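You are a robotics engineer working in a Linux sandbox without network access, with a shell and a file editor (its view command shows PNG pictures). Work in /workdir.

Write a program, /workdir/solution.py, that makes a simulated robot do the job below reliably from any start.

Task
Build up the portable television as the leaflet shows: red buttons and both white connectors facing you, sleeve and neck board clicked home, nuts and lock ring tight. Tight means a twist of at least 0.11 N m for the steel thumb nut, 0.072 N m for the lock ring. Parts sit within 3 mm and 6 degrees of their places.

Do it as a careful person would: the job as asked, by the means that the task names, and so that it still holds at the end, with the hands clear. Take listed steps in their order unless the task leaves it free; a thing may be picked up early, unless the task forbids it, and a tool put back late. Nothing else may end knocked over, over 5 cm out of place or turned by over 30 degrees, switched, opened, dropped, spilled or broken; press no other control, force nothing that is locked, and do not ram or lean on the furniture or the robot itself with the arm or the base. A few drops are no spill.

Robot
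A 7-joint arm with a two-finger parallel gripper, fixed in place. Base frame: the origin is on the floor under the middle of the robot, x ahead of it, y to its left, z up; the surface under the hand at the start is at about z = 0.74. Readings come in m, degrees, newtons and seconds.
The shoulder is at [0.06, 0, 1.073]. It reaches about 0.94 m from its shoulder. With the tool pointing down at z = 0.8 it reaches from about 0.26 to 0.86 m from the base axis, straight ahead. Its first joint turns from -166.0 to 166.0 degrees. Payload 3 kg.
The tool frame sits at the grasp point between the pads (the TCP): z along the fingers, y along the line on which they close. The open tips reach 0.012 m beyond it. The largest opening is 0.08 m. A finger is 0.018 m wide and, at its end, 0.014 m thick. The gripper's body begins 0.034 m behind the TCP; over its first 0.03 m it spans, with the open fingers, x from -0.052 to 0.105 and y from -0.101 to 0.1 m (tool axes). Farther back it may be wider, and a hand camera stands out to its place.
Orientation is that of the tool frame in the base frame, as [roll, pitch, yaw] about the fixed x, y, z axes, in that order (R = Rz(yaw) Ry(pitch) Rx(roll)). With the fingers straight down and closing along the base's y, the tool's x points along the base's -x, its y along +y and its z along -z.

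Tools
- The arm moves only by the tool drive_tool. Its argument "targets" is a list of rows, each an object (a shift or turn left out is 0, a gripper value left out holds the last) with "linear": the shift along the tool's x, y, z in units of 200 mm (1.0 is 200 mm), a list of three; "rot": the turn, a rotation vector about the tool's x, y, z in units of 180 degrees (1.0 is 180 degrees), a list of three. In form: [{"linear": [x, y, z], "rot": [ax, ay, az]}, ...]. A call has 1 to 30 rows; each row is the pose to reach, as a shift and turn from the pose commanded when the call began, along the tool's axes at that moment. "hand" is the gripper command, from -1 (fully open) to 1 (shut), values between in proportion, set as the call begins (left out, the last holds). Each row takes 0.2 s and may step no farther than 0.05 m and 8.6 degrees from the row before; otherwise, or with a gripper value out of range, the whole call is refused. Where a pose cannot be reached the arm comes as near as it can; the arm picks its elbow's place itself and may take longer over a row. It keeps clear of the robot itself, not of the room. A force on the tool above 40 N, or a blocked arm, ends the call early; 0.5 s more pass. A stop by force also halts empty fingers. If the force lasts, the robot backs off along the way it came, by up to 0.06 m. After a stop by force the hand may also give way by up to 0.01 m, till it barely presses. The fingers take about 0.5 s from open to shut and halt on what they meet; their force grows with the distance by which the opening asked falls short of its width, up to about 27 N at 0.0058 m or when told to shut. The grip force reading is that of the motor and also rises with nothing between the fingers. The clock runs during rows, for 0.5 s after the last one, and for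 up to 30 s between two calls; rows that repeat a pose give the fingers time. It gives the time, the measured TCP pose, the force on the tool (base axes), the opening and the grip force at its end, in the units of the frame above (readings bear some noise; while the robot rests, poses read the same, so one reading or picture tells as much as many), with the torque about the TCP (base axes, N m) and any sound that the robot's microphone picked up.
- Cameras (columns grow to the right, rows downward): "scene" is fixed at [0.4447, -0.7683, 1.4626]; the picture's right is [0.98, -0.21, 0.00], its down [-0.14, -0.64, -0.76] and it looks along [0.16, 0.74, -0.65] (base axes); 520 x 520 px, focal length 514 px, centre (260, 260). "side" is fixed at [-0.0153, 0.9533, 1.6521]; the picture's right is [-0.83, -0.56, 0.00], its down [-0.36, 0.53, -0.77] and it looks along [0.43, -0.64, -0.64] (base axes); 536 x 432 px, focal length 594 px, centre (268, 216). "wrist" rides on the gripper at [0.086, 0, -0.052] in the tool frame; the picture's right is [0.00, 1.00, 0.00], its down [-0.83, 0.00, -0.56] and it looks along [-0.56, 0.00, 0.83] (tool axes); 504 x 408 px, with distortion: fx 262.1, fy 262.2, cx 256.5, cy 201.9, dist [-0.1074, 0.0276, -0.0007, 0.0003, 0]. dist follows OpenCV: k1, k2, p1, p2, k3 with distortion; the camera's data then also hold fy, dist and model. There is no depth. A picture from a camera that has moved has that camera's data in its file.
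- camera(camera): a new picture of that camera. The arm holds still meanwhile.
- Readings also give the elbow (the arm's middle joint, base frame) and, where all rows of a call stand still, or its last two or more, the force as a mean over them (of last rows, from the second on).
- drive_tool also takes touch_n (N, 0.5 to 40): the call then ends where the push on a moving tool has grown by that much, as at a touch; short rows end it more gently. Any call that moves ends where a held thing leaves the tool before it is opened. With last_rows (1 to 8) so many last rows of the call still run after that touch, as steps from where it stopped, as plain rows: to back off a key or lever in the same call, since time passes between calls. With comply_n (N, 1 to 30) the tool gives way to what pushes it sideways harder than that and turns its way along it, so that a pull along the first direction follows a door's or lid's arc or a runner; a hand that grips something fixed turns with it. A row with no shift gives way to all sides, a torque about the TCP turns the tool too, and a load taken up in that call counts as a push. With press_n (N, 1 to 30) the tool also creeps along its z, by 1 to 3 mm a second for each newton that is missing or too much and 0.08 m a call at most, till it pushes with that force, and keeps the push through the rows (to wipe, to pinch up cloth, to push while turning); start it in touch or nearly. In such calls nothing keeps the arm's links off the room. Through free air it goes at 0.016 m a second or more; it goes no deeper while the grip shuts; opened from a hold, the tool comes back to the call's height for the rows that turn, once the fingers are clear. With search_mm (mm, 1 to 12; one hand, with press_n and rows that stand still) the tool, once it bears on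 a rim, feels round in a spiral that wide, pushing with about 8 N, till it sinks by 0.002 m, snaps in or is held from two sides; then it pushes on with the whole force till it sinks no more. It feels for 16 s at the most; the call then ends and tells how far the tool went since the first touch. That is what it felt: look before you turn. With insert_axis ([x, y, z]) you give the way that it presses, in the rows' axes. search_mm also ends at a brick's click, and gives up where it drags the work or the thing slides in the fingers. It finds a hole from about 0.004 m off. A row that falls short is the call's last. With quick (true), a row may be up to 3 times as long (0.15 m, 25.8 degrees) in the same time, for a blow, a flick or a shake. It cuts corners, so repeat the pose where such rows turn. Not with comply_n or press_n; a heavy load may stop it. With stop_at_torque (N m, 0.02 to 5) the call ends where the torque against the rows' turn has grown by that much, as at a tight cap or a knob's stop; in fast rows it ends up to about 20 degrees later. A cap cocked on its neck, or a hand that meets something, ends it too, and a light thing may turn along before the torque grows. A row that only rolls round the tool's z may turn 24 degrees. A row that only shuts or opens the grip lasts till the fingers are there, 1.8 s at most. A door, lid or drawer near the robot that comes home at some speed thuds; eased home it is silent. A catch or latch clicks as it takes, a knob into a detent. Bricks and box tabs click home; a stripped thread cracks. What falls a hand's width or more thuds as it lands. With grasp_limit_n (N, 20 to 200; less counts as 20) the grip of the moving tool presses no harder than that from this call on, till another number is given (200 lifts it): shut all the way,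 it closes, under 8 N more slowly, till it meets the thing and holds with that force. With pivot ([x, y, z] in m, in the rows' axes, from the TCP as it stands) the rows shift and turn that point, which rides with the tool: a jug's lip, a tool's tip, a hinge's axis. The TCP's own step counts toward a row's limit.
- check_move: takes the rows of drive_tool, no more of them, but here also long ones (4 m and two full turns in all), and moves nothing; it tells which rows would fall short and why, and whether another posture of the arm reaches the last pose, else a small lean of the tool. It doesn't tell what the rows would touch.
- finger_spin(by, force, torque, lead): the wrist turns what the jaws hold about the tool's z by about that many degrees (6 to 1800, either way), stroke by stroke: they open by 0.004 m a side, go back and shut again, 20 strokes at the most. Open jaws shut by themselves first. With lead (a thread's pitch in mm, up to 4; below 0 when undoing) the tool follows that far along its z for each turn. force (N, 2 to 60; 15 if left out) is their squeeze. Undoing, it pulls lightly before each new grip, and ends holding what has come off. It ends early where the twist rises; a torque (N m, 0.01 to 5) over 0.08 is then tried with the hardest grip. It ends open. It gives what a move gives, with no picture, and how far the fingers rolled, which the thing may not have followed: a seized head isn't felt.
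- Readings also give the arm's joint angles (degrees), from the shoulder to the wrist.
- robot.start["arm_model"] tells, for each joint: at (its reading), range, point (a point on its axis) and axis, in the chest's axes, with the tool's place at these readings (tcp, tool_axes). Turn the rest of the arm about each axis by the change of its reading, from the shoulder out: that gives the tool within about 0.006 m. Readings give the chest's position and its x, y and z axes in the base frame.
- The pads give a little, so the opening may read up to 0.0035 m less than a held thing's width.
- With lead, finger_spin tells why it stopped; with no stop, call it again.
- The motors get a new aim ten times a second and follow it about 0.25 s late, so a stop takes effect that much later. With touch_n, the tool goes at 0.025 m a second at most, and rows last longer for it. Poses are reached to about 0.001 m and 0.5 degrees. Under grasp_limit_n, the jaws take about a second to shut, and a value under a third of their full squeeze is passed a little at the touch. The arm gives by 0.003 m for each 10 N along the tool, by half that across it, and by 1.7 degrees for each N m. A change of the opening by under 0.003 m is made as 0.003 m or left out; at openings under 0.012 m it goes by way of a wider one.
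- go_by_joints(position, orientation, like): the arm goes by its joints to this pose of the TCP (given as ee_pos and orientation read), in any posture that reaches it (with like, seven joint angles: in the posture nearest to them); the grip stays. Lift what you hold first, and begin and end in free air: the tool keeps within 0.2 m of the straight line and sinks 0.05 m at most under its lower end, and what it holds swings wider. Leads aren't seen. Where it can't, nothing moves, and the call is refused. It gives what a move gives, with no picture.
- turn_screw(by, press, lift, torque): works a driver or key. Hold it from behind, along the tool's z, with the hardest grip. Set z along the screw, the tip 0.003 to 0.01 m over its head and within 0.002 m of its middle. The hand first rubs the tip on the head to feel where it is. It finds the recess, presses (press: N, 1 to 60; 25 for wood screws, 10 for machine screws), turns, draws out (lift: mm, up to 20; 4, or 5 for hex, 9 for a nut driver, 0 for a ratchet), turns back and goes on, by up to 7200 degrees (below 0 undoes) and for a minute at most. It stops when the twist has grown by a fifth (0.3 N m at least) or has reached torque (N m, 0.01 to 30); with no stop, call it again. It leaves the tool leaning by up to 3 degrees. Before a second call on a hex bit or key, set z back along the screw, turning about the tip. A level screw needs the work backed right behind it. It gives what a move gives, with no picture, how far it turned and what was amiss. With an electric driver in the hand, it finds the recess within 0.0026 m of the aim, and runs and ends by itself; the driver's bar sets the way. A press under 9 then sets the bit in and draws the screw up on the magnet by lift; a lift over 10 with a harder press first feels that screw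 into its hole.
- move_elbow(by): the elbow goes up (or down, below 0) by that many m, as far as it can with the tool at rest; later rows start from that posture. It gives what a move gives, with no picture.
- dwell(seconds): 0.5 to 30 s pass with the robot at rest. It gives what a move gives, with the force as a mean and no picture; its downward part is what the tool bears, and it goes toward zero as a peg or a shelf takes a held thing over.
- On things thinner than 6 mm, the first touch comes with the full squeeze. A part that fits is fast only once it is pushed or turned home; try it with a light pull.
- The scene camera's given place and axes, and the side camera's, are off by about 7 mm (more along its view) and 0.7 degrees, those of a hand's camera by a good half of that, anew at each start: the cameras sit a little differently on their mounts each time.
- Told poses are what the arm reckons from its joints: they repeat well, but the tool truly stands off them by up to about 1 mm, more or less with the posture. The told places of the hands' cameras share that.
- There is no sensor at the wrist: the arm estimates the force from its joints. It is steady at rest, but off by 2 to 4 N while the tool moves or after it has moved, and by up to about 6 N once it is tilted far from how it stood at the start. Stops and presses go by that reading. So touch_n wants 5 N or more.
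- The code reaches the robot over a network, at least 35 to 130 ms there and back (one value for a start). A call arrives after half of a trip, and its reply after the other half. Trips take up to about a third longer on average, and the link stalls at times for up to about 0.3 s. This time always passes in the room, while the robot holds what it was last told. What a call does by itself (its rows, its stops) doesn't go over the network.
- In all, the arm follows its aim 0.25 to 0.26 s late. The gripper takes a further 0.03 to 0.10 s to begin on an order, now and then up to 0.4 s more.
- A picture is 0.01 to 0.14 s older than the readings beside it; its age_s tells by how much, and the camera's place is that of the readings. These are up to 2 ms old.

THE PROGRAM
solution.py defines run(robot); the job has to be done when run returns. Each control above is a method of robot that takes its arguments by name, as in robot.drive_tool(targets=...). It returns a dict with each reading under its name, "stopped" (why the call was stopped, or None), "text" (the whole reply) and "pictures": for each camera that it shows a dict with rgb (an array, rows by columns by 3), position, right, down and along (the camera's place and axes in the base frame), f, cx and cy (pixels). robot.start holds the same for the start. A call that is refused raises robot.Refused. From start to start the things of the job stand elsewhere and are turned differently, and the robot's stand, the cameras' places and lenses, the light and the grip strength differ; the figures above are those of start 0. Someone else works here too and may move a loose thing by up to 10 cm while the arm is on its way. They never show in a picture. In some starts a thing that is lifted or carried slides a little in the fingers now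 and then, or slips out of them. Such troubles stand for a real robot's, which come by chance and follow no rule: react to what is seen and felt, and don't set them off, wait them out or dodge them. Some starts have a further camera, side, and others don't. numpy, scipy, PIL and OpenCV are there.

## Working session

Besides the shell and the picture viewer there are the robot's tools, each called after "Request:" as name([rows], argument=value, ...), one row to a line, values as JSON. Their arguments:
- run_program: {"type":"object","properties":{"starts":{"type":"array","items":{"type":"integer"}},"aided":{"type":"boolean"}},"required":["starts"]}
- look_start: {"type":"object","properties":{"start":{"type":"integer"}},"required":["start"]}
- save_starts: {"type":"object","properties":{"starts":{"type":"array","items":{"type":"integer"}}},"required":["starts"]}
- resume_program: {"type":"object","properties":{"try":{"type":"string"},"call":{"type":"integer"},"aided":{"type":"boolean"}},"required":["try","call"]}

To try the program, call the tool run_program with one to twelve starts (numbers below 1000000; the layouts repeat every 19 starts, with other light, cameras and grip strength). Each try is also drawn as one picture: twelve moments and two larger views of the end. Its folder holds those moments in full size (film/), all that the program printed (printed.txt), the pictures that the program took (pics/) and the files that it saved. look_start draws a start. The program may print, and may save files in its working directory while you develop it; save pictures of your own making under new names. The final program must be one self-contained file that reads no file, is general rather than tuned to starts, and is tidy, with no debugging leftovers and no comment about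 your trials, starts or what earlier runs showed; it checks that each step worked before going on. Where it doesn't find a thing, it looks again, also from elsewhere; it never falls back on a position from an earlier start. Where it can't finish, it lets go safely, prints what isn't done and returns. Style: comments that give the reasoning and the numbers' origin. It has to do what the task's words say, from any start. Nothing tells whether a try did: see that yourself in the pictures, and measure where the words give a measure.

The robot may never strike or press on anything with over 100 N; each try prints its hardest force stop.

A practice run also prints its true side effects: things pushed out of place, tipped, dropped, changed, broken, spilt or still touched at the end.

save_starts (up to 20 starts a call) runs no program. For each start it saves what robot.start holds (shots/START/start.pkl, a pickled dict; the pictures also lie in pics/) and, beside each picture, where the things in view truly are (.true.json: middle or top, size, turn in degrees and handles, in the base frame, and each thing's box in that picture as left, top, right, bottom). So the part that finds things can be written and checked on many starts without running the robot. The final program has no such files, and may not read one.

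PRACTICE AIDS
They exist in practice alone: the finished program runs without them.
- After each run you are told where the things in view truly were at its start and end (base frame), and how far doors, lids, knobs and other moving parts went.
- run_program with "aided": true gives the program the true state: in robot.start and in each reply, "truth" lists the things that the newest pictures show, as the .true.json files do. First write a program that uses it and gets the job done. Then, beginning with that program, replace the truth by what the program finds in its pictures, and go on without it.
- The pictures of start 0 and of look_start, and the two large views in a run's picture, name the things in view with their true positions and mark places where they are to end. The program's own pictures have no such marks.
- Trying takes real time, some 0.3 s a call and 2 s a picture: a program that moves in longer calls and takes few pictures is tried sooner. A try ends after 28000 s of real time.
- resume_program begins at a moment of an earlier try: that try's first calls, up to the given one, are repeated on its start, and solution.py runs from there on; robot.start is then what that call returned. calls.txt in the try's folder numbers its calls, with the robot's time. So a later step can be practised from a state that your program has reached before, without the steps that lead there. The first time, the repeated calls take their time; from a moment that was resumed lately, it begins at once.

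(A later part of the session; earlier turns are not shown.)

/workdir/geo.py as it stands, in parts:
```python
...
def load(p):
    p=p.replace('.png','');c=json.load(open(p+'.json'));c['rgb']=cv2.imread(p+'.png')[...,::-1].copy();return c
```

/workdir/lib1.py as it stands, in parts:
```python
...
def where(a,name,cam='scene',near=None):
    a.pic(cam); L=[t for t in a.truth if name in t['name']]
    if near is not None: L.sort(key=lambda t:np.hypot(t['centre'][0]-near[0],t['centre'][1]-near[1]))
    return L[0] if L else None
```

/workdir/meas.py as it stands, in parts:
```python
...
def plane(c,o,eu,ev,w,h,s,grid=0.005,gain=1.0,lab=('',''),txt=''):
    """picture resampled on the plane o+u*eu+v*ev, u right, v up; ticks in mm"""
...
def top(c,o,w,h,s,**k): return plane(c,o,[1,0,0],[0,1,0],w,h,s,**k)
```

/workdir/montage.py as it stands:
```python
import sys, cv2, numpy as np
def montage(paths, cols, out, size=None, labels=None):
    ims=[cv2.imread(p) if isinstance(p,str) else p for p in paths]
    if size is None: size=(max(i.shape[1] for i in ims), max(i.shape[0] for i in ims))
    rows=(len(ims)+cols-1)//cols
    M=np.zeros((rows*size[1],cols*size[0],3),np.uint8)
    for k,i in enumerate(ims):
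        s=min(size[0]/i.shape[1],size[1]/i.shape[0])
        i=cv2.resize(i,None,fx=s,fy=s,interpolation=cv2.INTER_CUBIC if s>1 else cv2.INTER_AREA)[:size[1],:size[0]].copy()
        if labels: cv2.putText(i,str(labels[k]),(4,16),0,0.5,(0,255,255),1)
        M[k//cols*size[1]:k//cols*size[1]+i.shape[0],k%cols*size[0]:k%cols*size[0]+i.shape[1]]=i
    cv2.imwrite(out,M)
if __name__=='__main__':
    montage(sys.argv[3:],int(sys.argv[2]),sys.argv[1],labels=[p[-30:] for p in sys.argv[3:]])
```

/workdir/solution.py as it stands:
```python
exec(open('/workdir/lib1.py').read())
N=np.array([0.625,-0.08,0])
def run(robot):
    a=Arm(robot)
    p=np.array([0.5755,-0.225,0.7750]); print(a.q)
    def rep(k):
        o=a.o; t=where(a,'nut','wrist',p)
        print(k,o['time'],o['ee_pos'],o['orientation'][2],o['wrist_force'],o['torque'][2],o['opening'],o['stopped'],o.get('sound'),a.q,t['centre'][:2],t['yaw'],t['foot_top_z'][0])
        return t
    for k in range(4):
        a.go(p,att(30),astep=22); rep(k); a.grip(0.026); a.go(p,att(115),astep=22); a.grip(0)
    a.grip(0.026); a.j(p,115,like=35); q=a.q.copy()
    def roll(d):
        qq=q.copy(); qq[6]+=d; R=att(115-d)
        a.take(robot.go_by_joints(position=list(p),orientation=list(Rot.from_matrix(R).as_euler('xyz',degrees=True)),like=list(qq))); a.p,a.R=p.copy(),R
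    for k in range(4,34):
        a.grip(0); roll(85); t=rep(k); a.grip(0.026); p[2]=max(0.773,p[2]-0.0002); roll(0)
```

```bash
cd /workdir; head -20 runs/016_start11/printed.txt
```

```text
[ -47.8   35.1   22.1  121.8  -27.5   27.8 -119.6]
0 61.3 [0.575, -0.2249, 0.7749] -149.9 [-4.4, -2.6, 0.9] 0.26 0.0172 None None [-30.4  32.5   6.1 123.   -7.7  24.7 -48.4] [0.575, -0.225] -26.0 0.759
1 66.5 [0.575, -0.225, 0.775] -150.2 [-6.1, -0.2, -1.2] 0.07 0.0167 None None [-30.   32.5   5.8 122.9  -7.8  24.9 -47.8] [0.575, -0.225] -112.0 0.758
2 71.6 [0.5748, -0.2248, 0.7751] -150.2 [-7.5, -0.6, -0.3] 0.04 0.0172 None None [-30.2  32.4   6.  123.   -7.6  24.9 -48.1] [0.575, -0.225] 162.0 0.758
3 76.8 [0.5754, -0.2248, 0.775] -150.3 [-3.4, 1.3, -0.1] 0.2 0.017 None None [-30.1  32.5   5.9 122.9  -7.6  25.  -47.9] [0.576, -0.225] 76.0 0.758
4 86.4 [0.5746, -0.2249, 0.7747] -150.2 [-5.7, 0.2, -0.8] 0.2 0.0167 None None [-56.   37.8  30.  120.8 -37.1  30.9 -28.2] [0.575, -0.225] -8.0 0.758
5 94.2 [0.5753, -0.2247, 0.7744] -149.8 [-0.1, 0.1, 0.2] 0.08 0.0172 None None [-55.4  37.7  29.5 120.8 -36.3  30.6 -29.1] [0.575, -0.225] -93.0 0.758
6 102.0 [0.5751, -0.2247, 0.7748] -150.2 [-4.7, 1.2, -1.0] 0.08 0.0167 None None [-55.8  37.7  29.8 120.9 -36.8  30.5 -28.4] [0.575, -0.225] -180.0 0.757
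7 109.6 [0.5751, -0.2247, 0.7744] -150.2 [-5.4, 2.7, -1.1] 0.22 0.0167 None None [-55.7  37.8  29.8 120.8 -36.8  30.9 -28.4] [0.575, -0.225] 99.0 0.757
8 117.2 [0.5751, -0.225, 0.7743] -150.2 [-4.2, 3.0, -0.4] 0.09 0.0172 None None [-55.4  37.7  29.4 120.8 -36.3  30.6 -28.7] [0.575, -0.225] 15.0 0.757
9 124.7 [0.575, -0.2249, 0.7738] -150.0 [-4.1, -0.2, -0.8] 0.22 0.0168 None None [-56.   38.   30.  120.7 -36.9  30.8 -28.7] [0.575, -0.225] -72.0 0.757
10 132.9 [0.5747, -0.225, 0.7737] -150.1 [-2.9, 1.8, 0.8] 0.15 0.0167 None None [-56.1  38.   30.1 120.8 -37.3  30.8 -28.2] [0.575, -0.225] -153.0 0.757
11 140.4 [0.5752, -0.2247, 0.7737] -150.1 [1.0, -0.8, -2.4] 0.2 0.0172 None None [-55.2  37.7  29.2 120.9 -36.3  30.2 -28.8] [0.576, -0.225] 122.0 0.756
12 148.0 [0.575, -0.2248, 0.7736] -150.1 [0.0, 0.3, -3.1] 0.32 0.0167 None None [-56.   37.9  29.9 120.9 -37.4  30.4 -28.1] [0.576, -0.225] 35.0 0.756
13 155.6 [0.5755, -0.2246, 0.7735] -150.0 [-1.3, 0.2, -1.3] 0.12 0.0167 None None [-56.1  38.   30.  120.8 -37.4  30.5 -28.1] [0.576, -0.225] -44.0 0.756
14 163.0 [0.5754, -0.2247, 0.7731] -150.0 [-1.5, 1.1, -0.8] 0.14 0.0172 None None [-55.4  37.8  29.4 120.8 -36.8  30.4 -28.5] [0.576, -0.225] -129.0 0.756
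15 170.9 [0.575, -0.2248, 0.773] -149.9 [-3.8, 1.7, -0.6] 0.12 0.0168 None None [-55.3  37.8  29.4 120.8 -36.7  30.4 -28.7] [0.575, -0.225] 145.0 0.756
16 178.4 [0.5749, -0.2247, 0.7736] -150.3 [-3.0, 3.4, -1.1] 0.17 0.0167 None None [-55.6  37.8  29.5 120.8 -37.   30.4 -28.2] [0.575, -0.225] 64.0 0.756
17 185.8 [0.5756, -0.2243, 0.7733] -150.1 [1.6, -0.9, -2.0] 0.27 0.0172 None None [-55.1  37.7  29.2 120.8 -36.6  30.3 -28.5] [0.576, -0.224] -21.0 0.755
18 193.4 [0.5753, -0.2248, 0.7735] -150.1 [-0.3, 0.4, -0.7] 0.33 0.0168 None None [-55.8  38.   29.8 120.7 -37.3  30.6 -28.1] [0.576, -0.224] -106.0 0.755
```

```bash
cd /workdir
mkdir -p src && cat > src/1_geom.py <<'EOF'
import itertools

import cv2
import numpy as np
from scipy.optimize import least_squares
from scipy.spatial.transform import Rotation

MM = 0.001
TABLE = 0.74
UP = np.array([0.0, 0.0, 1.0])


class Trouble(Exception):
    """A step did not work."""


# ---------------------------------------------------------------- poses

def pose(at=(0, 0, 0), yaw=0.0, tilt=0.0):
    """4 x 4 pose whose z leans by `tilt` towards the heading `yaw` (degrees)."""
    T = np.eye(4)
    T[:3, :3] = Rotation.from_euler("ZY", [yaw, tilt], degrees=True).as_matrix()
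    T[:3, 3] = at
    return T


def tool_pose(at, yaw, tilt=0.0):
    """Fingers down; the hand leans towards `yaw`, its camera is on the opposite, upper side."""
    return pose(at, yaw, tilt) @ np.diag([-1.0, 1, -1, 1])


def moved(T, by):
    T = T.copy()
    T[:3, 3] += by
    return T


def raised(T, by):
    return moved(T, UP * by)


def inv(T):
    return np.linalg.inv(T)


def apply(T, points):
    return points @ np.swapaxes(T[..., :3, :3], -1, -2) + (T[..., None, :3, 3] if T.ndim > 2 else T[:3, 3])


def twist(x):
    """Pose from a shift (mm) and a rotation vector (degrees)."""
    T = np.eye(4)
    T[:3, :3] = cv2.Rodrigues(np.radians(x[3:6]))[0]
    T[:3, 3] = np.asarray(x[:3]) * MM
    return T


def untwist(T):
    return np.r_[T[:3, 3] / MM, Rotation.from_matrix(T[:3, :3]).as_rotvec(degrees=True)]


def yaw_of(T):
    return np.degrees(np.arctan2(T[1, 0] - T[0, 1], T[0, 0] + T[1, 1]))


def tilt_of(T):
    return np.degrees(np.arccos(np.clip(T[2, 2], -1, 1)))


def wrap(angle, period=360):
    return (angle + period / 2) % period - period / 2


def heading(yaw):
    return np.array([np.cos(np.radians(yaw)), np.sin(np.radians(yaw)), 0.0])


def norm(v):
    return np.linalg.norm(v, axis=-1)


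def dot(a, b):
    return (a * b).sum(-1, keepdims=True)


# ---------------------------------------------------------------- shapes

class Solid:
    """An upright body from z0 to z1, all in mm. Its outline is a circle (one radius) or a rounded
    rectangle (half length, half width, corner radius); `top` tapers it, `hole` pierces it."""

    def __init__(self, z0, z1, size, top=None, hole=None, at=(0, 0), yaw=0, colour=None):
        three = np.ones(3) * MM
        self.z0, self.z1, self.colour = z0 * MM, z1 * MM, colour
        self.low = three * size
        self.high = self.low if top is None else three * top
        self.hole = None if hole is None else three * hole
        self.frame = pose((at[0] * MM, at[1] * MM, 0), yaw)
        self.back = inv(self.frame)
        self.steep = np.cos(np.arctan2(np.abs(self.high - self.low)[:2].max(), self.z1 - self.z0))
        self.reach = norm(self.frame[:2, 3]) + norm(np.maximum(self.low, self.high)[:2])

    @staticmethod
    def flat_distance(p, size):
        corner = size[..., 2]
        u = np.abs(p[..., :2]) - size[..., :2] + corner[..., None]
        return norm(np.maximum(u, 0)) + np.minimum(u.max(-1), 0) - corner

    def distance(self, points):
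        """Signed distance of points (in the frame of the thing) from the surface."""
        p = apply(self.back, points)
        share = np.clip((p[..., 2:] - self.z0) / (self.z1 - self.z0), 0, 1)
        side = self.flat_distance(p, self.low + share * (self.high - self.low)) * self.steep
        if self.hole is not None:
            side = np.maximum(side, -self.flat_distance(p, self.hole))
        end = np.maximum(self.z0 - p[..., 2], p[..., 2] - self.z1)
        return np.hypot(np.maximum(side, 0), np.maximum(end, 0)) + np.minimum(np.maximum(side, end), 0)


class Thing:
    """Solids at a pose (None until it is found). Its origin is the middle of its foot."""

    def __init__(self, name, solids, at=None):
        self.name, self.solids, self.pose = name, solids, at
        self.reach = max(s.reach for s in solids)
        self.height = max(s.z1 for s in solids)

    def distance(self, points, far=np.inf):
        """Distance of base-frame points; those clearly beyond `far` are given that value."""
        p = apply(inv(self.pose), points)
        near = (norm(p[..., :2]) < self.reach + far) & (p[..., 2] < self.height + far)
        out = np.broadcast_to(far, near.shape).astype(float)
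        if near.any():
            out[near] = np.min([s.distance(p[near]) for s in self.solids], axis=0)
        return out


EOF
cat > src/2_arm.py <<'EOF'
# ---------------------------------------------------------------- the arm

# Link lengths and joint ranges as robot.start["arm_model"] gives them.
SHOULDER = np.array([0.06, 0.0, 1.073])
UPPER, FORE, CRANK, WRIST, TOOL = 0.316, 0.384, 0.0825, 0.088, 0.207
LIMITS = np.array([[-164, 164], [-99, 99], [-164, 164], [6, 174], [-164, 164], [-33, 179], [-209, 119]])


def turned(v, axis, degrees):
    a = np.radians(degrees)[..., None]
    return v * np.cos(a) + np.cross(axis, v) * np.sin(a)


def angle(a, b, axis):
    return np.degrees(np.arctan2(dot(np.cross(a, b), axis), dot(a, b)))[..., 0]


def forward(q):
    """Tool poses, joint axes and points on these axes, for rows of joint angles."""
    axes = [np.broadcast_to([0.0, 1, 0], (len(q), 3)), np.broadcast_to(UP, (len(q), 3))]
    for k in range(7):
        axes.append(turned(axes[-2], axes[-1], q[:, k]))
    _, _, _, a3, a4, a5, a6, z, y = axes
    elbow = SHOULDER + UPPER * a3 + CRANK * np.cross(a4, a3)
    wrist = elbow + FORE * a5 - CRANK * np.cross(a4, a5)
    flange = wrist + WRIST * np.cross(z, a6)
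    T = np.tile(np.eye(4), (len(q), 1, 1))
    T[:, :3] = np.stack([np.cross(y, z), y, z, flange + TOOL * z], -1)
    return T, np.stack(axes[1:8], 1), np.stack([SHOULDER + 0 * z] * 3 + [elbow, wrist, wrist, flange], 1)


def postures(T, step=4.0):
    """Joint angles that reach the tool pose T: closed form for each sampled angle of the last joint."""
    y, z = T[:3, 1], T[:3, 2]
    flange = T[:3, 3] - TOOL * z - SHOULDER
    q7 = wrap(angle(np.cross(flange, z), y, z) + np.arange(-180, 180, step) + 45) - 45
    a6 = turned(y, z, -q7)
    u = np.cross(z, a6)
    d = flange - WRIST * u
    upper, fore = np.hypot(UPPER, CRANK), np.hypot(FORE, CRANK)
    found = []
    with np.errstate(invalid="ignore"):
        q4 = (np.arctan2(CRANK, UPPER) + np.arctan2(CRANK, FORE)
              + np.arccos((dot(d, d) - upper ** 2 - fore ** 2) / (2 * upper * fore)))
        along = FORE + UPPER * np.cos(q4) + CRANK * np.sin(q4)
        across = CRANK * (np.cos(q4) - 1) - UPPER * np.sin(q4)
        for bend, side in itertools.product((-1, 1), (1, -1)):
            q6 = np.arctan2(dot(d, u), dot(d, z)) + bend * np.arccos(along / np.hypot(dot(d, u), dot(d, z)))
            a5 = np.cos(q6) * z + np.sin(q6) * u
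            x5 = (d - along * a5) / across
            a4, a3 = np.cross(a5, x5), np.cos(q4) * a5 - np.sin(q4) * x5
            q1 = np.arctan2(side * a3[:, 1], side * a3[:, 0])
            a2 = np.c_[-np.sin(q1), np.cos(q1), 0 * q1]
            found.append(np.c_[np.degrees(np.c_[q1, side * np.arccos(a3[:, 2])]), angle(a2, a4, a3),
                               np.degrees(q4), angle(a4, a6, a5), np.degrees(q6), q7])
        q = np.concatenate(found)
        return q[in_range(q)]


def in_range(q):
    return ((q > LIMITS[:, 0] + 2) & (q < LIMITS[:, 1] - 2)).all(-1)


def between(A, B, step, turn):
    """Poses on the straight way from A to B, at most `step` (m) and `turn` (degrees) apart."""
    x = untwist(inv(A) @ B)
    n = int(max(norm(x[:3]) * MM / step, norm(x[3:]) / turn) - 1e-6) + 1
    return [A @ twist(x * k / n) for k in range(1, n + 1)]


def follow(q, T):
    """Where drive_tool takes the joints for a small step to T: the least change that gets there.
    Also tells which postures did get there."""
    for _ in range(3):
        now, axes, points = forward(q)
        error = np.c_[T[:3, 3] - now[:, :3, 3], np.cross(now[:, :3, :3], T[:3, :3], axis=1).sum(2) / 2]
        J = np.concatenate([np.cross(axes, now[:, None, :3, 3] - points), axes], 2)
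        step = J @ np.linalg.solve(J.swapaxes(1, 2) @ J + 1e-6 * np.eye(6), error[..., None])
        q = q + np.degrees(step[..., 0])
    return q, in_range(q) & (norm(error) < MM)


def hand_balls(opening):
    """Balls (x, y, z, radius in the tool frame) that fill the hand, from the task's figures and its
    outline in the pictures: body, the box on its back, camera and bracket, flange, then the fingers."""
    balls = [(x, y, -44, 10) for x in (-10, 10) for y in np.linspace(-91, 91, 14)]
    balls += [(0, y, z, r) for z, r in ((-62, 25), (-88, 31)) for y in np.linspace(r - 102, 102 - r, 7)]
    balls += [(-42, y, z, 11) for y in (-20, 0, 20) for z in (-65, -86)]
    balls += [(95, 0, -68, 23), (68, 0, -82, 12), (48, 0, -88, 12), (0, -68, -132, 28), (0, 0, -135, 48)]
    half = opening / MM / 2
    balls += [(0, s * (half + y), z, r) for s in (-1, 1) for y, z, r in ((7, 4, 8), (7, -5, 9), (12, -16, 9), (17, -27, 10))]
    return np.array(balls) * MM


def link_balls(axes, points):
    """Balls that fill wrist, forearm and elbow. The forearm joins the wrist from one side,
    where it stands out by 0.13 m."""
    a5, a6, z = axes[:, 4], axes[:, 5], axes[:, 6]
    elbow, wrist, flange = points[:, 3], points[:, 4], points[:, 6]
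    balls = [(flange + z * 0.02, 50), (flange - z * 0.03, 52), ((flange + wrist) / 2, 55), (elbow, 90)]
    balls += [(wrist + (side * a6 - back * a5) * MM, r) for back, side, r in
              ((0, 0, 58), (0, 40, 58), (0, 80, 58), (60, 80, 48), (120, 70, 45), (180, 40, 55), (240, 0, 64), (310, 0, 66))]
    return np.stack([b[0] for b in balls], 1), np.array([b[1] for b in balls]) * MM


EOF
cat > src/t_world.py <<'EOF'
def tv():
    S=Solid
    s=[S(0,15,(100,152.5,10),at=(-5,-37.5)),S(5,55,(68,87,20)),S(55,110,(66,86,20),top=28),S(100,113,42),S(110,149,26,top=11),S(149,221,11),S(221,232,8)]
    s+=[S(5,41,7,at=(x,y)) for x in(-76,76) for y in (-93,93)]
    return s
EOF
cat > t1.py <<'EOF'
for f in ('1_geom','2_arm','t_world'): exec(open(f'/workdir/src/{f}.py').read())
np.set_printoptions(precision=4,suppress=True,linewidth=160)
q=np.array([[-30.4,32.5,6.1,123.,-7.7,24.7,-48.4],[-47.8,35.1,22.1,121.8,-27.5,27.8,-119.6],[-56.,37.8,30.,120.8,-37.1,30.9,-28.2]])
T,ax,pt=forward(q); print(T[:,:3,3])
t=Thing('set',tv(),pose((0.625,-0.08,0.74)))
c,r=link_balls(ax,pt); print((t.distance(c)-r).min(1),(t.distance(c)-r).argmin(1))
b=hand_balls(0.017); d=t.distance(apply(T,b[:,:3]))-b[:,3]; print(d[:,:-8].min(1),d[:,:-8].argmin(1))
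qq=q[1:2]
for P in between(T[1],T[0],0.02,10): qq,ok=follow(qq,P)
print(qq,ok)
Q=postures(T[0]); print(len(Q),abs(forward(Q)[0]-T[0]).max())
EOF
python3 t1.py
```

```text
[[ 0.575  -0.225   0.7746]
 [ 0.5754 -0.2251  0.7755]
 [ 0.5746 -0.2253  0.7746]]
[0.0496 0.0761 0.0876] [6 6 6]
[0.016  0.016  0.0161] [11  0 11]
[[-30.3542  32.539    6.0824 122.8255  -8.0374  25.0848 -48.0732]] [ True]
35 1.1102230246251565e-15
```

```bash
cd /workdir && cat >> src/2_arm.py <<'EOF'
class Arm:
    """Moves the hand among the known things and keeps track of what it holds."""

    def __init__(self, robot):
        self.robot = robot
        self.things = []
        self.load = None        # the thing in the fingers
        self.grasp = None       # its pose in the tool frame
        self.read(robot.start)
        self.aim = self.pose    # drive_tool's rows count from the commanded pose, not the measured one

    def read(self, reply):
        self.pose = np.eye(4)
        self.pose[:3, :3] = Rotation.from_euler("xyz", reply["orientation"], degrees=True).as_matrix()
        self.pose[:3, 3] = reply["ee_pos"]
        self.q = np.array([reply["joint angles"]], float)
        self.opening, self.force = reply["opening"], np.array(reply["wrist_force"])
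        self.text, self.stopped = reply.get("text") or "", reply.get("stopped")
        if self.load:
            self.load.pose = self.pose @ self.grasp

    # ---- room

    def room(self, centres, radii, skip=()):
        """Least gap between balls (rows x balls x 3) and the things, for each row; 0.05 m is plenty."""
        gap = np.full(centres.shape[:-1], 0.05)
        for thing in self.things:
            if thing.pose is not None and thing is not self.load and thing not in skip:
                gap = np.minimum(gap, thing.distance(centres, radii + 0.05) - radii)
        return gap.min(-1)

    def hand_room(self, T, opening, touch=()):
        """Room of the hand at the poses T; its fingers may touch the things in `touch`."""
        balls = hand_balls(opening)
        centres, radii = apply(T, balls[:, :3]), balls[:, 3]
        body, fingers = slice(None, -8), slice(-8, None)
        return np.min([self.room(centres[:, body], radii[body]),
                       (centres[:, body, 2] - radii[body] - TABLE).min(-1),
                       self.room(centres[:, fingers], radii[fingers], touch)], axis=0)

    def arm_room(self, q):
        centres, radii = link_balls(*forward(q)[1:])
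        return np.minimum(self.room(centres, radii), (centres[..., 2] - radii - TABLE).min(-1))

    def whole_room(self, q):
        T = forward(q)[0]
        gap = np.minimum(self.arm_room(q), self.hand_room(T, self.opening))
        if self.load:
            points = apply(T @ self.grasp, self.load.skin)
            gap = np.min([gap, self.room(points, np.zeros(points.shape[1])), points[..., 2].min(-1) - TABLE], axis=0)
        return gap

    def posture(self, T, *then):
        """The posture at T from which straight moves through `then` keep the links clearest of
        everything, and of equally good ones the nearest. None if there is none."""
        first = q = postures(T)
        if not len(q):
            return None
        gap, spare = self.arm_room(q), np.minimum(q - LIMITS[:, 0], LIMITS[:, 1] - q).min(1)
        for A, B in zip((T,) + then, then):
            for step in between(A, B, 0.04, 20):
                q, reached = follow(q, step)
                gap = np.where(reached, np.minimum(gap, self.arm_room(q)), -1)
                spare = np.minimum(spare, np.minimum(q - LIMITS[:, 0], LIMITS[:, 1] - q).min(1))
        # In degrees of travel: plain postures and room to the joints' ends are worth a detour.
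        cost = (0.3 * np.abs(first - self.q).max(1) + np.abs(first[:, 2]) + 0.3 * np.abs(first[:, 4])
                + 4 * np.maximum(0, 12 - spare) + 4 * (0.05 - gap) / MM)
        best = np.argmin(np.where(gap > 0.008, cost, np.inf))
        return first[best:best + 1] if gap[best] > 0.008 else None

    # ---- moves

    def line(self, *poses, step=0.045, turn=8.0, wait=0, opening=None, **options):
        """Straight moves through the poses, after `wait` rows at rest. True if nothing ended them early."""
        start = self.aim
        path = [start] * wait + [P for A, B in zip((start,) + poses, poses) for P in between(A, B, step, turn)]
        if opening is not None:
            options["hand"] = float(np.clip(1 - opening / 0.04, -1, 1))
        for first in range(0, len(path), 30):
            part = path[first:first + 30]
            rows = [untwist(inv(self.aim) @ P) for P in part]
            self.read(self.robot.drive_tool(
                targets=[{"linear": (x[:3] / 200).tolist(), "rot": (x[3:] / 180).tolist()} for x in rows], **options))
            if "on the row's line" in self.text:
                way = part[-1][:3, 3] - self.aim[:3, 3]
                self.aim = moved(self.aim, way * ((self.pose - self.aim)[:3, 3] @ way) / max(way @ way, 1e-12))
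            elif self.stopped or "out of reach" in self.text or "press_n" in options:
                self.aim = self.pose
            else:
                self.aim = part[-1]
                continue
            return False
        return True

    def fingers(self, opening, **options):
        self.line(wait=1, opening=opening, **options)

    def swing(self, T, q):
        self.read(self.robot.go_by_joints(
            position=T[:3, 3].tolist(), like=q[0].tolist(),
            orientation=Rotation.from_matrix(T[:3, :3]).as_euler("xyz", degrees=True).tolist()))
        self.aim = self.pose if self.stopped else T
        return not self.stopped

    def climb(self, T, q):
        """Poses and postures straight above T, in steps of 0.03 m, with the room at each."""
        stairs = [(T, q)]
        while stairs[-1][0][2, 3] < 1.2:
            T = raised(T, 0.03)
            q, reached = follow(q, T)
            if not reached[0] or self.arm_room(q)[0] < 0.004:
                break
            stairs.append((T, q))
        return stairs

    def travel(self, T, *then):
        """Go to T: up as far as needed, across by the joints, and down."""
        q = self.posture(T, *then)
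        if q is None:
            raise Trouble("a place is out of reach")
        ups, downs = self.climb(self.aim, self.q), self.climb(T, q)
        share = np.linspace(0, 1, 25)[:, None]
        # The gap asked for grows from each end of the swing, since the ends may lie in tight places.
        for i, k in sorted(itertools.product(range(len(ups)), range(len(downs))),
                           key=lambda n: sum(n) + 2 * np.count_nonzero(n) + 0.1 * abs(n[0] - n[1])):
            (A, qa), (B, qb) = ups[i], downs[k]
            path = qa + share * (qb - qa)
            places = forward(path)[0][:, :3, 3]
            if places[:, 2].min() < min(A[2, 3], B[2, 3]) - 0.04:
                continue
            gone = np.minimum(norm(places - places[0]), norm(places - places[-1]))
            if (self.whole_room(path) > np.minimum(0.006 + 0.3 * gone, 0.025)).all():
                if (not i or self.line(A)) and self.swing(B, qb) and (not k or self.line(T)):
                    return
                raise Trouble("a move was stopped")
        raise Trouble("there is no free way")


EOF
python3 - <<'EOF'
import re
p='/workdir/src/1_geom.py'; s=open(p).read()
s=s.replace('''    def distance(self, points):
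        """Signed distance of points (in the frame''','''    def outline(self, size, z, count):
        """Points round an outline at the height z, and the outward normals there."""
        a, b, corner = size
        pieces = np.cumsum([0] + [np.pi / 2 * corner, 2 * (a - corner), np.pi / 2 * corner, 2 * (b - corner)] * 2)
        s = (np.arange(count) + 0.5) / count * pieces[-1]
        phi = np.interp(s, pieces, np.pi / 2 * np.array([0, 1, 1, 2, 2, 3, 3, 4, 4]))
        normals = np.c_[np.cos(phi), np.sin(phi), 0 * phi]
        x = np.interp(s, pieces, (a - corner) * np.array([1, 1, -1, -1, -1, -1, 1, 1, 1]))
        y = np.interp(s, pieces, (b - corner) * np.array([1, 1, 1, 1, -1, -1, -1, -1, 1]))
        return apply(self.frame, np.c_[x, y, z + 0 * x] + corner * normals), normals @ self.frame[:3, :3].T

    def distance(self, points):
        """Signed distance of points (in the frame''')
s=s.replace('''        self.height = max(s.z1 for s in solids)
''','''        self.height = max(s.z1 for s in solids)
        self.skin = np.concatenate([s.outline(size, z, int(size[:2].sum() / 0.005) + 4)[0]
                                    for s in solids for size, z in ((s.low, s.z0), (s.high, s.z1))])
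''')
open(p,'w').write(s)
EOF
cat > src/t_world.py <<'EOF'
np.set_printoptions(precision=4,suppress=True,linewidth=200)
S=Solid
def tv():
    s=[S(0,6,(100,152.5,10),at=(-5,-37.5)),S(0,15,(100,152.5,10),hole=(96,148,8),at=(-5,-37.5)),S(5,55,(68,87,20)),S(55,110,(66,86,20),top=28),S(100,113,42),S(110,149,26,top=11),S(149,221,11),S(221,232,8)]
    s+=[S(5,41,7,at=(x,y)) for x in(-76,76) for y in (-93,93)]
    return s
SH={'speaker':[S(0,2,(25,59,2)),S(2,28,17)],'loop':[S(0,8,(95,78,35),hole=(87,70,27))],'yoke clamp':[S(0,10,18,hole=15.75),S(0,10,(4,4,0),at=(22,0))],
 'deflection yoke':[S(0,40,36,top=24),S(40,52,15.2)],'nut':[S(0,16,8.8)],'sleeve':[S(0,3,19),S(3,29.5,13.8)],'lock':[S(0,11,20)],'neck board':[S(0,23,(26,26,0))],'pole ring':[S(0,3,21)],'purity':[S(0,3,21)],'button':[S(0,40,(30,3,0))]}
def world(arm,N):
    T=pose((N[0],N[1],TABLE))
    arm.things=[Thing('set',tv(),T),Thing('pegs',[S(0,22,(90,110,0),at=(-5,-330))],T),Thing('leaflet',[S(0,320,(6,215,0))],T@pose((0.2,-0.23,0),0,27))]
    for t in arm.robot.camera(camera='scene')['truth']:
        for k in SH:
            if k in t['name']:
                P=pose((*t['centre'][:2],t['foot_top_z'][0] if 'loop' not in k else 0.74),t['yaw'])
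                if 'clamp' in k: P=P@pose((-0.004,0,0))
                arm.things.append(Thing(t['name'],SH[k],P))
def get(arm,name,n=0): return [t for t in arm.things if name in t.name][n]
def show(a,tag):
    extra=[l[:200] for l in a.text.split('\n') if l.split(':')[0] not in ('time','ee_pos','orientation','wrist_force','torque','opening','grip_force','joint angles','elbow','chest position','chest axes',"joints allow a turn about the tool's z of",'truth','mean force')]
    print(tag,a.text.split('\n')[0],a.pose[:3,3],'yaw %.1f'%yaw_of(a.pose@np.diag([-1.,1,-1,1])),'F',a.force,'w',a.opening,extra)
def tell(a,name,cam='wrist',near=None):
    L=[t for t in a.robot.camera(camera=cam)['truth'] if name in t['name']]
    if near is not None: L=sorted(L,key=lambda t:norm(np.array(t['centre'])-near))[:1]
    for t in L: print('   TRUTH',*[v for k,v in t.items() if k not in('box','size')])
    return L[0] if L else None
EOF
cat > lib2.py <<'EOF'
for f in ('1_geom','2_arm','t_world'): exec(open(f'/workdir/src/{f}.py').read())
EOF
cat > solution.py <<'EOF'
exec(open('/workdir/lib2.py').read())
N=np.array([0.625,-0.08,0])
def run(robot):
    a=Arm(robot); world(a,N); a.fingers(0.026)
    for x,mid,ends in ((-0.049,70,(150,-10)),(0.049,110,(190,30))):
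        for z in (0.771,):
            p=N+[x,-0.145,z]; T=tool_pose(p,mid)
            for e in ends:
                a.travel(raised(T,0.0),tool_pose(p,e)); print(a.q)
                a.line(tool_pose(p,e),turn=4,stop_at_torque=0.4,touch_n=6); show(a,'turn'); print(a.q,a.hand_room(a.pose[None],0.026),a.arm_room(a.q))
                a.aim=a.pose; a.line(T)
    a.line(raised(T,0.05))
    robot.camera(camera='wrist')
    # loop
    L=get(a,'loop'); goal=pose(N+[0,0,0.78],-90); best=[]
    for sx,sy,flip in itertools.product((-1,1),(-1,1),(0,180)):
        g=tool_pose((sx*0.05,sy*0.074,0.007),0 if sx>0 else 180,30)
        A,B=L.pose@g,goal@pose(yaw=flip)@g
        qa,qb=a.posture(raised(A,0.05),A),a.posture(raised(B,0.22),raised(B,0.02))
        print(sx,sy,flip,A[:3,3],B[:3,3],qa,qb,a.hand_room(np.array([A,B,raised(B,0.01),raised(B,0.02),raised(B,0.1),raised(B,0.15)]),0.02,[L]))
EOF
```

```text
(no output)
```

Request:
run_program(starts=[11], aided=true)

```text
start 11: the program ran to its end; ended at 39 s after 18 calls; force stops 0; side effects: none; picture: runs/017_start11/film.png
truly, at the start (base frame, m): oval speaker middle [0.723, 0.158, 0.754], turned -171.0 degrees; button board middle [0.711, -0.37, 0.768], turned -90.0 degrees; degaussing loop middle [0.54, 0.203, 0.744], turned 99.0 degrees; deflection yoke middle [0.711, 0.295, 0.766], turned 142.0 degrees; yoke clamp middle [0.772, -0.141, 0.745], turned 47.0 degrees; purity ring middle [0.635, -0.41, 0.761], turned -90.0 degrees; purity ring middle [0.555, -0.34, 0.761], turned -90.0 degrees; four-pole ring middle [0.555, -0.48, 0.761], turned -90.0 degrees; four-pole ring middle [0.635, -0.34, 0.761], turned -90.0 degrees; six-pole ring middle [0.555, -0.41, 0.761], turned -90.0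 degrees; six-pole ring middle [0.635, -0.48, 0.761], turned -90.0 degrees; steel thumb nut middle [0.637, -0.297, 0.748], turned 34.0 degrees; steel thumb nut middle [0.77, -0.213, 0.748], turned -143.0 degrees; magnet sleeve middle [0.626, -0.538, 0.755], turned 9.0 degrees; lock ring middle [0.763, -0.395, 0.745], turned -57.0 degrees; neck board middle [0.79, -0.002, 0.751], turned -43.0 degrees
truly, at the end (base frame, m): oval speaker middle [0.723, 0.158, 0.754], turned -171.0 degrees; button board middle [0.711, -0.37, 0.768], turned -90.0 degrees; degaussing loop middle [0.54, 0.203, 0.744], turned 99.0 degrees; deflection yoke middle [0.711, 0.295, 0.766], turned 142.0 degrees; yoke clamp middle [0.772, -0.141, 0.745], turned 47.0 degrees; purity ring middle [0.635, -0.41, 0.761], turned -90.0 degrees; purity ring middle [0.555, -0.34, 0.761], turned -90.0 degrees; four-pole ring middle [0.555, -0.48, 0.761], turned -90.0 degrees; four-pole ring middle [0.635, -0.34, 0.761], turned -90.0 degrees; six-pole ring middle [0.555, -0.41, 0.761], turned -90.0 degrees; six-pole ring middle [0.635, -0.48, 0.761], turned -90.0 degrees; steel thumb nut middle [0.637, -0.297, 0.748], turned 34.0 degrees; steel thumb nut middle [0.77, -0.213, 0.748], turned -143.0 degrees; magnet sleeve middle [0.626, -0.538, 0.755], turned 9.0 degrees; lock ring middle [0.763, -0.395, 0.745], turned -57.0 degrees; neck board middle [0.79, -0.002, 0.751], turned -43.0 degrees
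[[-32.7  33.4   8.3 122.3 -11.   25.  -85.7]]
turn time: 9.7 [ 0.5759 -0.2266  0.7722] yaw 132.4 F [-1.4  0.8 -2.3] w 0.0262 ['stopped in row 18: the torque grew by the amount asked; the commanded pose is now the measured one']
[[ -46.    35.2   20.2  121.7  -26.2   26.9 -138. ]] [-0.0002] [0.05]
[[-47.7  35.8  22.  121.3 -27.7  28.  -74.8]]
turn time: 17.9 [ 0.5754 -0.2264  0.7717] yaw 15.6 F [-0.3 -0.2 -0.6] w 0.0262 ['stopped in row 15: the torque grew by the amount asked; the commanded pose is now the measured one']
[[-36.4  33.6  11.4 122.4 -14.4  25.2 -29.5]] [0.0011] [0.05]
[[-68.8  68.   58.7  96.4 -68.3  58.8 -94.9]]
turn time: 27.9 [ 0.6752 -0.2262  0.7721] yaw 165.1 F [-0.3  1.  -1.8] w 0.0262 ["stopped in row 16: the force on the tool changed by as much as was asked; the commanded pose now lies on the row's line, as far along as the tool got"]
[[ -70.7   71.3   62.1   95.8  -71.7   61.6 -149.4]] [0.0009] [0.0414]
[[-68.8  67.6  58.3  96.5 -67.6  58.1 -95.3]]
turn time: 35.5 [ 0.6731 -0.2281  0.772 ] yaw 42.4 F [ 0.7  0.4 -2.1] w 0.0262 ["stopped in row 19: the force on the tool changed by as much as was asked; the commanded pose now lies on the row's line, as far along as the tool got"]
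[[-65.7  62.8  52.8  97.1 -61.1  53.6 -30. ]] [-0.0027] [0.0387]
-1 -1 0 [0.6209 0.1652 0.747 ] [ 0.551 -0.03   0.787] None None [ 0.0021 -0.019  -0.0122 -0.0101  0.0366  0.0458]
-1 -1 180 [0.6209 0.1652 0.747 ] [ 0.699 -0.13   0.787] None None [ 0.0021 -0.019  -0.0122 -0.0101  0.0366  0.0458]
-1 1 0 [0.4747 0.142  0.747 ] [ 0.699 -0.03   0.787] None None [ 0.0221 -0.019  -0.0122 -0.0101  0.0366  0.0458]
-1 1 180 [0.4747 0.142  0.747 ] [ 0.551 -0.13   0.787] None None [ 0.0221 -0.019  -0.0122 -0.0101  0.0366  0.0458]
1 -1 0 [0.6053 0.264  0.747 ] [ 0.551 -0.13   0.787] None None [-0.0094 -0.019  -0.0122 -0.0101  0.0366  0.0458]
1 -1 180 [0.6053 0.264  0.747 ] [ 0.699 -0.03   0.787] None None [-0.0094 -0.019  -0.0122 -0.0101  0.0366  0.0458]
1 1 0 [0.4591 0.2408 0.747 ] [ 0.699 -0.13   0.787] None None [ 0.0221 -0.019  -0.0122 -0.0101  0.0366  0.0458]
1 1 180 [0.4591 0.2408 0.747 ] [ 0.551 -0.03   0.787] None None [ 0.0221 -0.019  -0.0122 -0.0101  0.0366  0.0458]
```

```bash
cd /workdir
cat > t1.py <<'EOF'
exec(open('/workdir/lib2.py').read())
class R: start={'orientation':[180,0,180],'ee_pos':[.4,0,1.1],'joint angles':[22.1, -36.2, 0.4, 148.4, 0.3, 67.8, 22.2],'opening':.08,'wrist_force':[0,0,0]}
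a=Arm(R); N=np.array([0.625,-0.08,0]); a.things=[Thing('set',tv(),pose((N[0],N[1],TABLE)))]
zs=np.arange(0.78,0.98,0.002)
for side in ('long','short'):
  for off in (30,40,50,60):
    out=[]
    for tilt in (0,10,20,30,40):
        g=tool_pose((off*MM,0.074,0.007),0,tilt) if side=='long' else tool_pose((0.091,off*MM,0.007),90,tilt)
        r=a.hand_room(np.array([pose(N+[0,0,z],-90)@g for z in zs]),0.016)
        out.append(zs[np.nonzero(r<0.004)[0].max()+1].round(3) if r[-1]>0.004 else None)
    print(side,off,*out)
for tilt in (45,50,55,60):
    print(tilt,[a.hand_room(tool_pose(N+[0,0,z],0,tilt)[None],0.036)[0].round(4) for z in (0.88,0.89,0.9,0.92,0.94,0.96)])
EOF
python3 t1.py; cat > t2.py <<'EOF'
from meas import *
from montage import montage
c=L('004_start11',66); ims=[top(c,[0.54,0.203,0.744],0.24,0.24,0.0004,0.01)]
c=L('004_start11',64); ims.append(top(c,[0.711,0.295,0.775],0.1,0.1,0.1/600,0.005))
montage(ims,2,'tmp/a.png')
EOF
python3 t2.py
```

```text
long 30 0.928 0.874 0.828 0.828 0.828
long 40 0.892 0.826 0.826 0.826 0.826
long 50 0.822 0.822 0.822 0.822 0.822
long 60 0.818 0.818 0.818 0.818 0.818
short 30 0.93 0.834 0.818 0.818 0.818
short 40 0.876 0.816 0.816 0.816 0.816
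short 50 0.816 0.814 0.814 0.814 0.814
short 60 0.814 0.81 0.81 0.81 0.81
45 [np.float64(0.001), np.float64(0.004), np.float64(0.004), np.float64(0.004), np.float64(0.0052), np.float64(0.0055)]
50 [np.float64(0.0011), np.float64(0.0047), np.float64(0.0053), np.float64(0.0053), np.float64(0.0053), np.float64(0.0055)]
55 [np.float64(0.0012), np.float64(0.0048), np.float64(0.0053), np.float64(0.0053), np.float64(0.0053), np.float64(0.0055)]
60 [np.float64(0.0013), np.float64(0.0049), np.float64(0.0054), np.float64(0.0054), np.float64(0.0054), np.float64(0.0055)]Traceback (most recent call last):
  File "/workdir/t2.py", line 3, in <module>
    c=L('004_start11',66); ims=[top(c,[0.54,0.203,0.744],0.24,0.24,0.0004,0.01)]
                                ~~~^^^^^^^^^^^^^^^^^^^^^^^^^^^^^^^^^^^^^^^^^^^^
TypeError: top() takes 5 positional arguments but 6 were given
```

View /workdir/tmp/a.png

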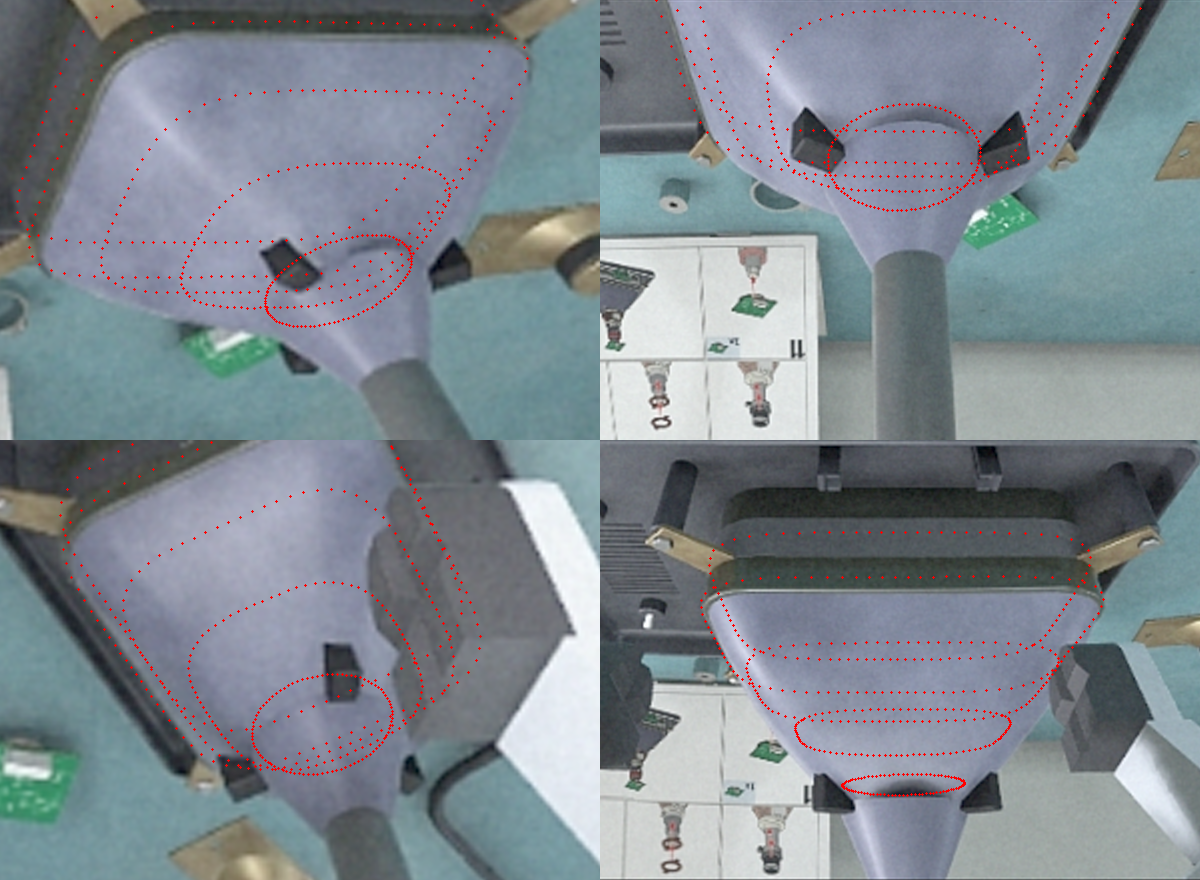

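```bash
cd /workdir && cat > t2.py <<'EOF'
from meas import *
from montage import montage
c=L('004_start11',66); a=np.radians(99); ims=[plane(c,[0.54,0.203,0.744],[np.cos(a),np.sin(a),0],[-np.sin(a),np.cos(a),0],0.22,0.18,0.0004,grid=0.01)]
c=L('004_start11',61); ims.append(cv2.resize(c['rgb'][150:330,140:360,::-1],None,fx=2.5,fy=2.5,interpolation=cv2.INTER_CUBIC))
montage(ims,2,'tmp/a.png')
EOF
python3 t2.py
```

```text
(no output)
```

View /workdir/tmp/a.png

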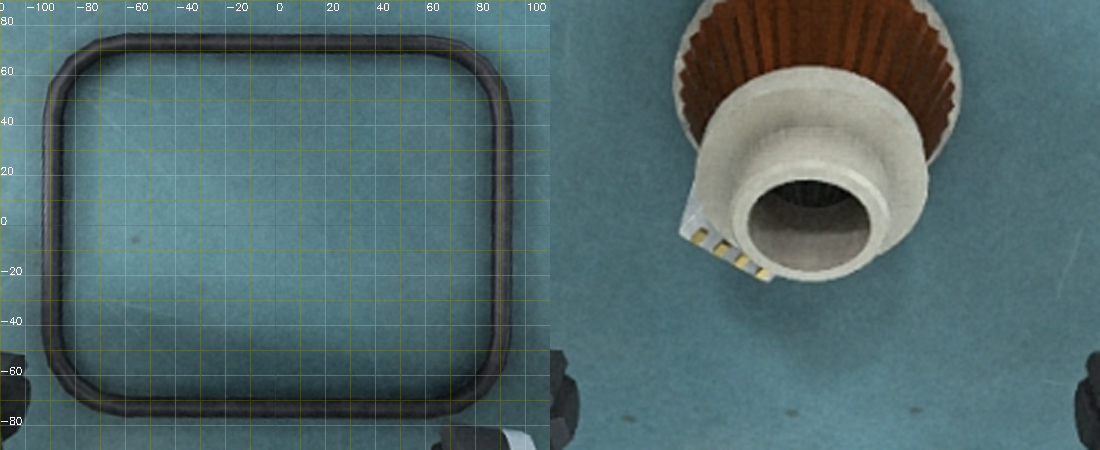

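```bash
cd /workdir && cat >> src/t_world.py <<'EOF'
N=np.array([0.625,-0.08,0])
def refresh(a,t,cam='wrist'):
    r=tell(a,t.name,cam,t.pose[:3,3]); P=pose((*r['centre'][:2],r['foot_top_z'][0] if 'loop' not in t.name else r['centre'][2]-0.004),r['yaw'])
    if 'clamp' in t.name: P=P@pose((-0.004,0,0))
    d=norm((P-t.pose)[:3,3]); t.pose=P; return d
def pick(a,t,Gs,w,goal=None,down=0.1):
    for _ in range(3):
        best=None
        for G in Gs:
            T=t.pose@G; r=a.hand_room(np.array([T,raised(T,0.02),raised(T,0.05)]),w,[t]).min()
            if r<0.003 or a.posture(raised(T,0.04),T) is None: continue
            if goal is not None:
                ok=[g for g in goal if a.hand_room((g@G)[None],w,a.things)[0]>0.001 and a.posture(raised(g@G,down),g@G) is not None]
                if not ok: continue
            best=G; break
        if best is None: raise Trouble('no grasp '+t.name)
        a.fingers(w); a.travel(raised(T,0.04),T)
        if refresh(a,t)<0.002: break
    a.line(t.pose@G); a.fingers(0,grasp_limit_n=200); a.load,a.grasp=t,inv(a.pose)@t.pose; show(a,'got '+t.name); a.line(raised(a.aim,0.03))
    return ok[0] if goal is not None else None
def drop(a,w):
    a.fingers(w); a.load=None
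def V(z,yaws=range(0,360,15),tilt=0): return [tool_pose((0,0,z*MM),y,tilt) for y in yaws]
EOF
cat > solution.py <<'EOF'
exec(open('/workdir/lib2.py').read())
def run(robot):
    a=Arm(robot); world(a,N)
    L=get(a,'loop')
    g=pick(a,L,[tool_pose((sx*0.05,sy*0.073,0.0135),0 if sx>0 else 180) for sx in (-1,1) for sy in (-1,1)],0.025,[pose(N+[0,0,0.824],y) for y in (-90,90)],0.17)
    tell(a,'loop'); T=g@inv(a.grasp); a.travel(raised(T,0.17),T); tell(a,'loop','scene')
    a.line(raised(T,0.01)); a.line(T,touch_n=6); show(a,'loop down'); tell(a,'loop','scene'); drop(a,0.018); a.line(raised(a.aim,0.03)); show(a,'rel'); refresh(a,L,'scene')
    Y=get(a,'deflection')
    g=pick(a,Y,V(55),0.045,[pose(N+[0,0,0.888],-90)]); T=g@inv(a.grasp); a.travel(raised(T,0.1),T); tell(a,'deflection')
    a.line(raised(T,0.06)); a.line(T,touch_n=6); show(a,'yoke down'); tell(a,'deflection'); drop(a,0.045); a.line(raised(a.aim,0.05)); show(a,'rel'); refresh(a,Y)
    C=get(a,'clamp')
    pick(a,C,V(13.5,(0,180,15,-15,165,195)),0.05); T=pose((0.45,-0.15,0.7405),-90)@inv(a.grasp); a.travel(raised(T,0.03),T); a.line(T); drop(a,0.05); a.line(raised(a.aim,0.04)); refresh(a,C)
    G=[tool_pose((0,0,0),y,48)@pose((0.009,0,-0.012)) for y in (0,30,-30,45,180,150,210)]; G=[raised(x,0.001) for x in G]
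    g=pick(a,C,G,0.05,[pose(N+[0,0,0.895],-90)]); tell(a,'clamp'); T=g@inv(a.grasp); a.travel(raised(T,0.09),T); tell(a,'clamp'); print(a.q)
    a.line(raised(T,0.02)); tell(a,'clamp'); a.line(raised(T,-0.005),touch_n=6,step=0.003); show(a,'clamp down'); tell(a,'clamp'); drop(a,0.05); a.line(a.aim@pose((0,0,-0.04))); refresh(a,C)
    Sl=get(a,'sleeve')
    g=pick(a,Sl,V(35),0.045,[pose(N+[0,0,0.906],-90)]); T=g@inv(a.grasp); a.travel(raised(T,0.08),T); tell(a,'sleeve')
    a.line(raised(T,-0.005),touch_n=6); show(a,'sleeve down'); tell(a,'sleeve')
EOF
```

```text
(no output)
```

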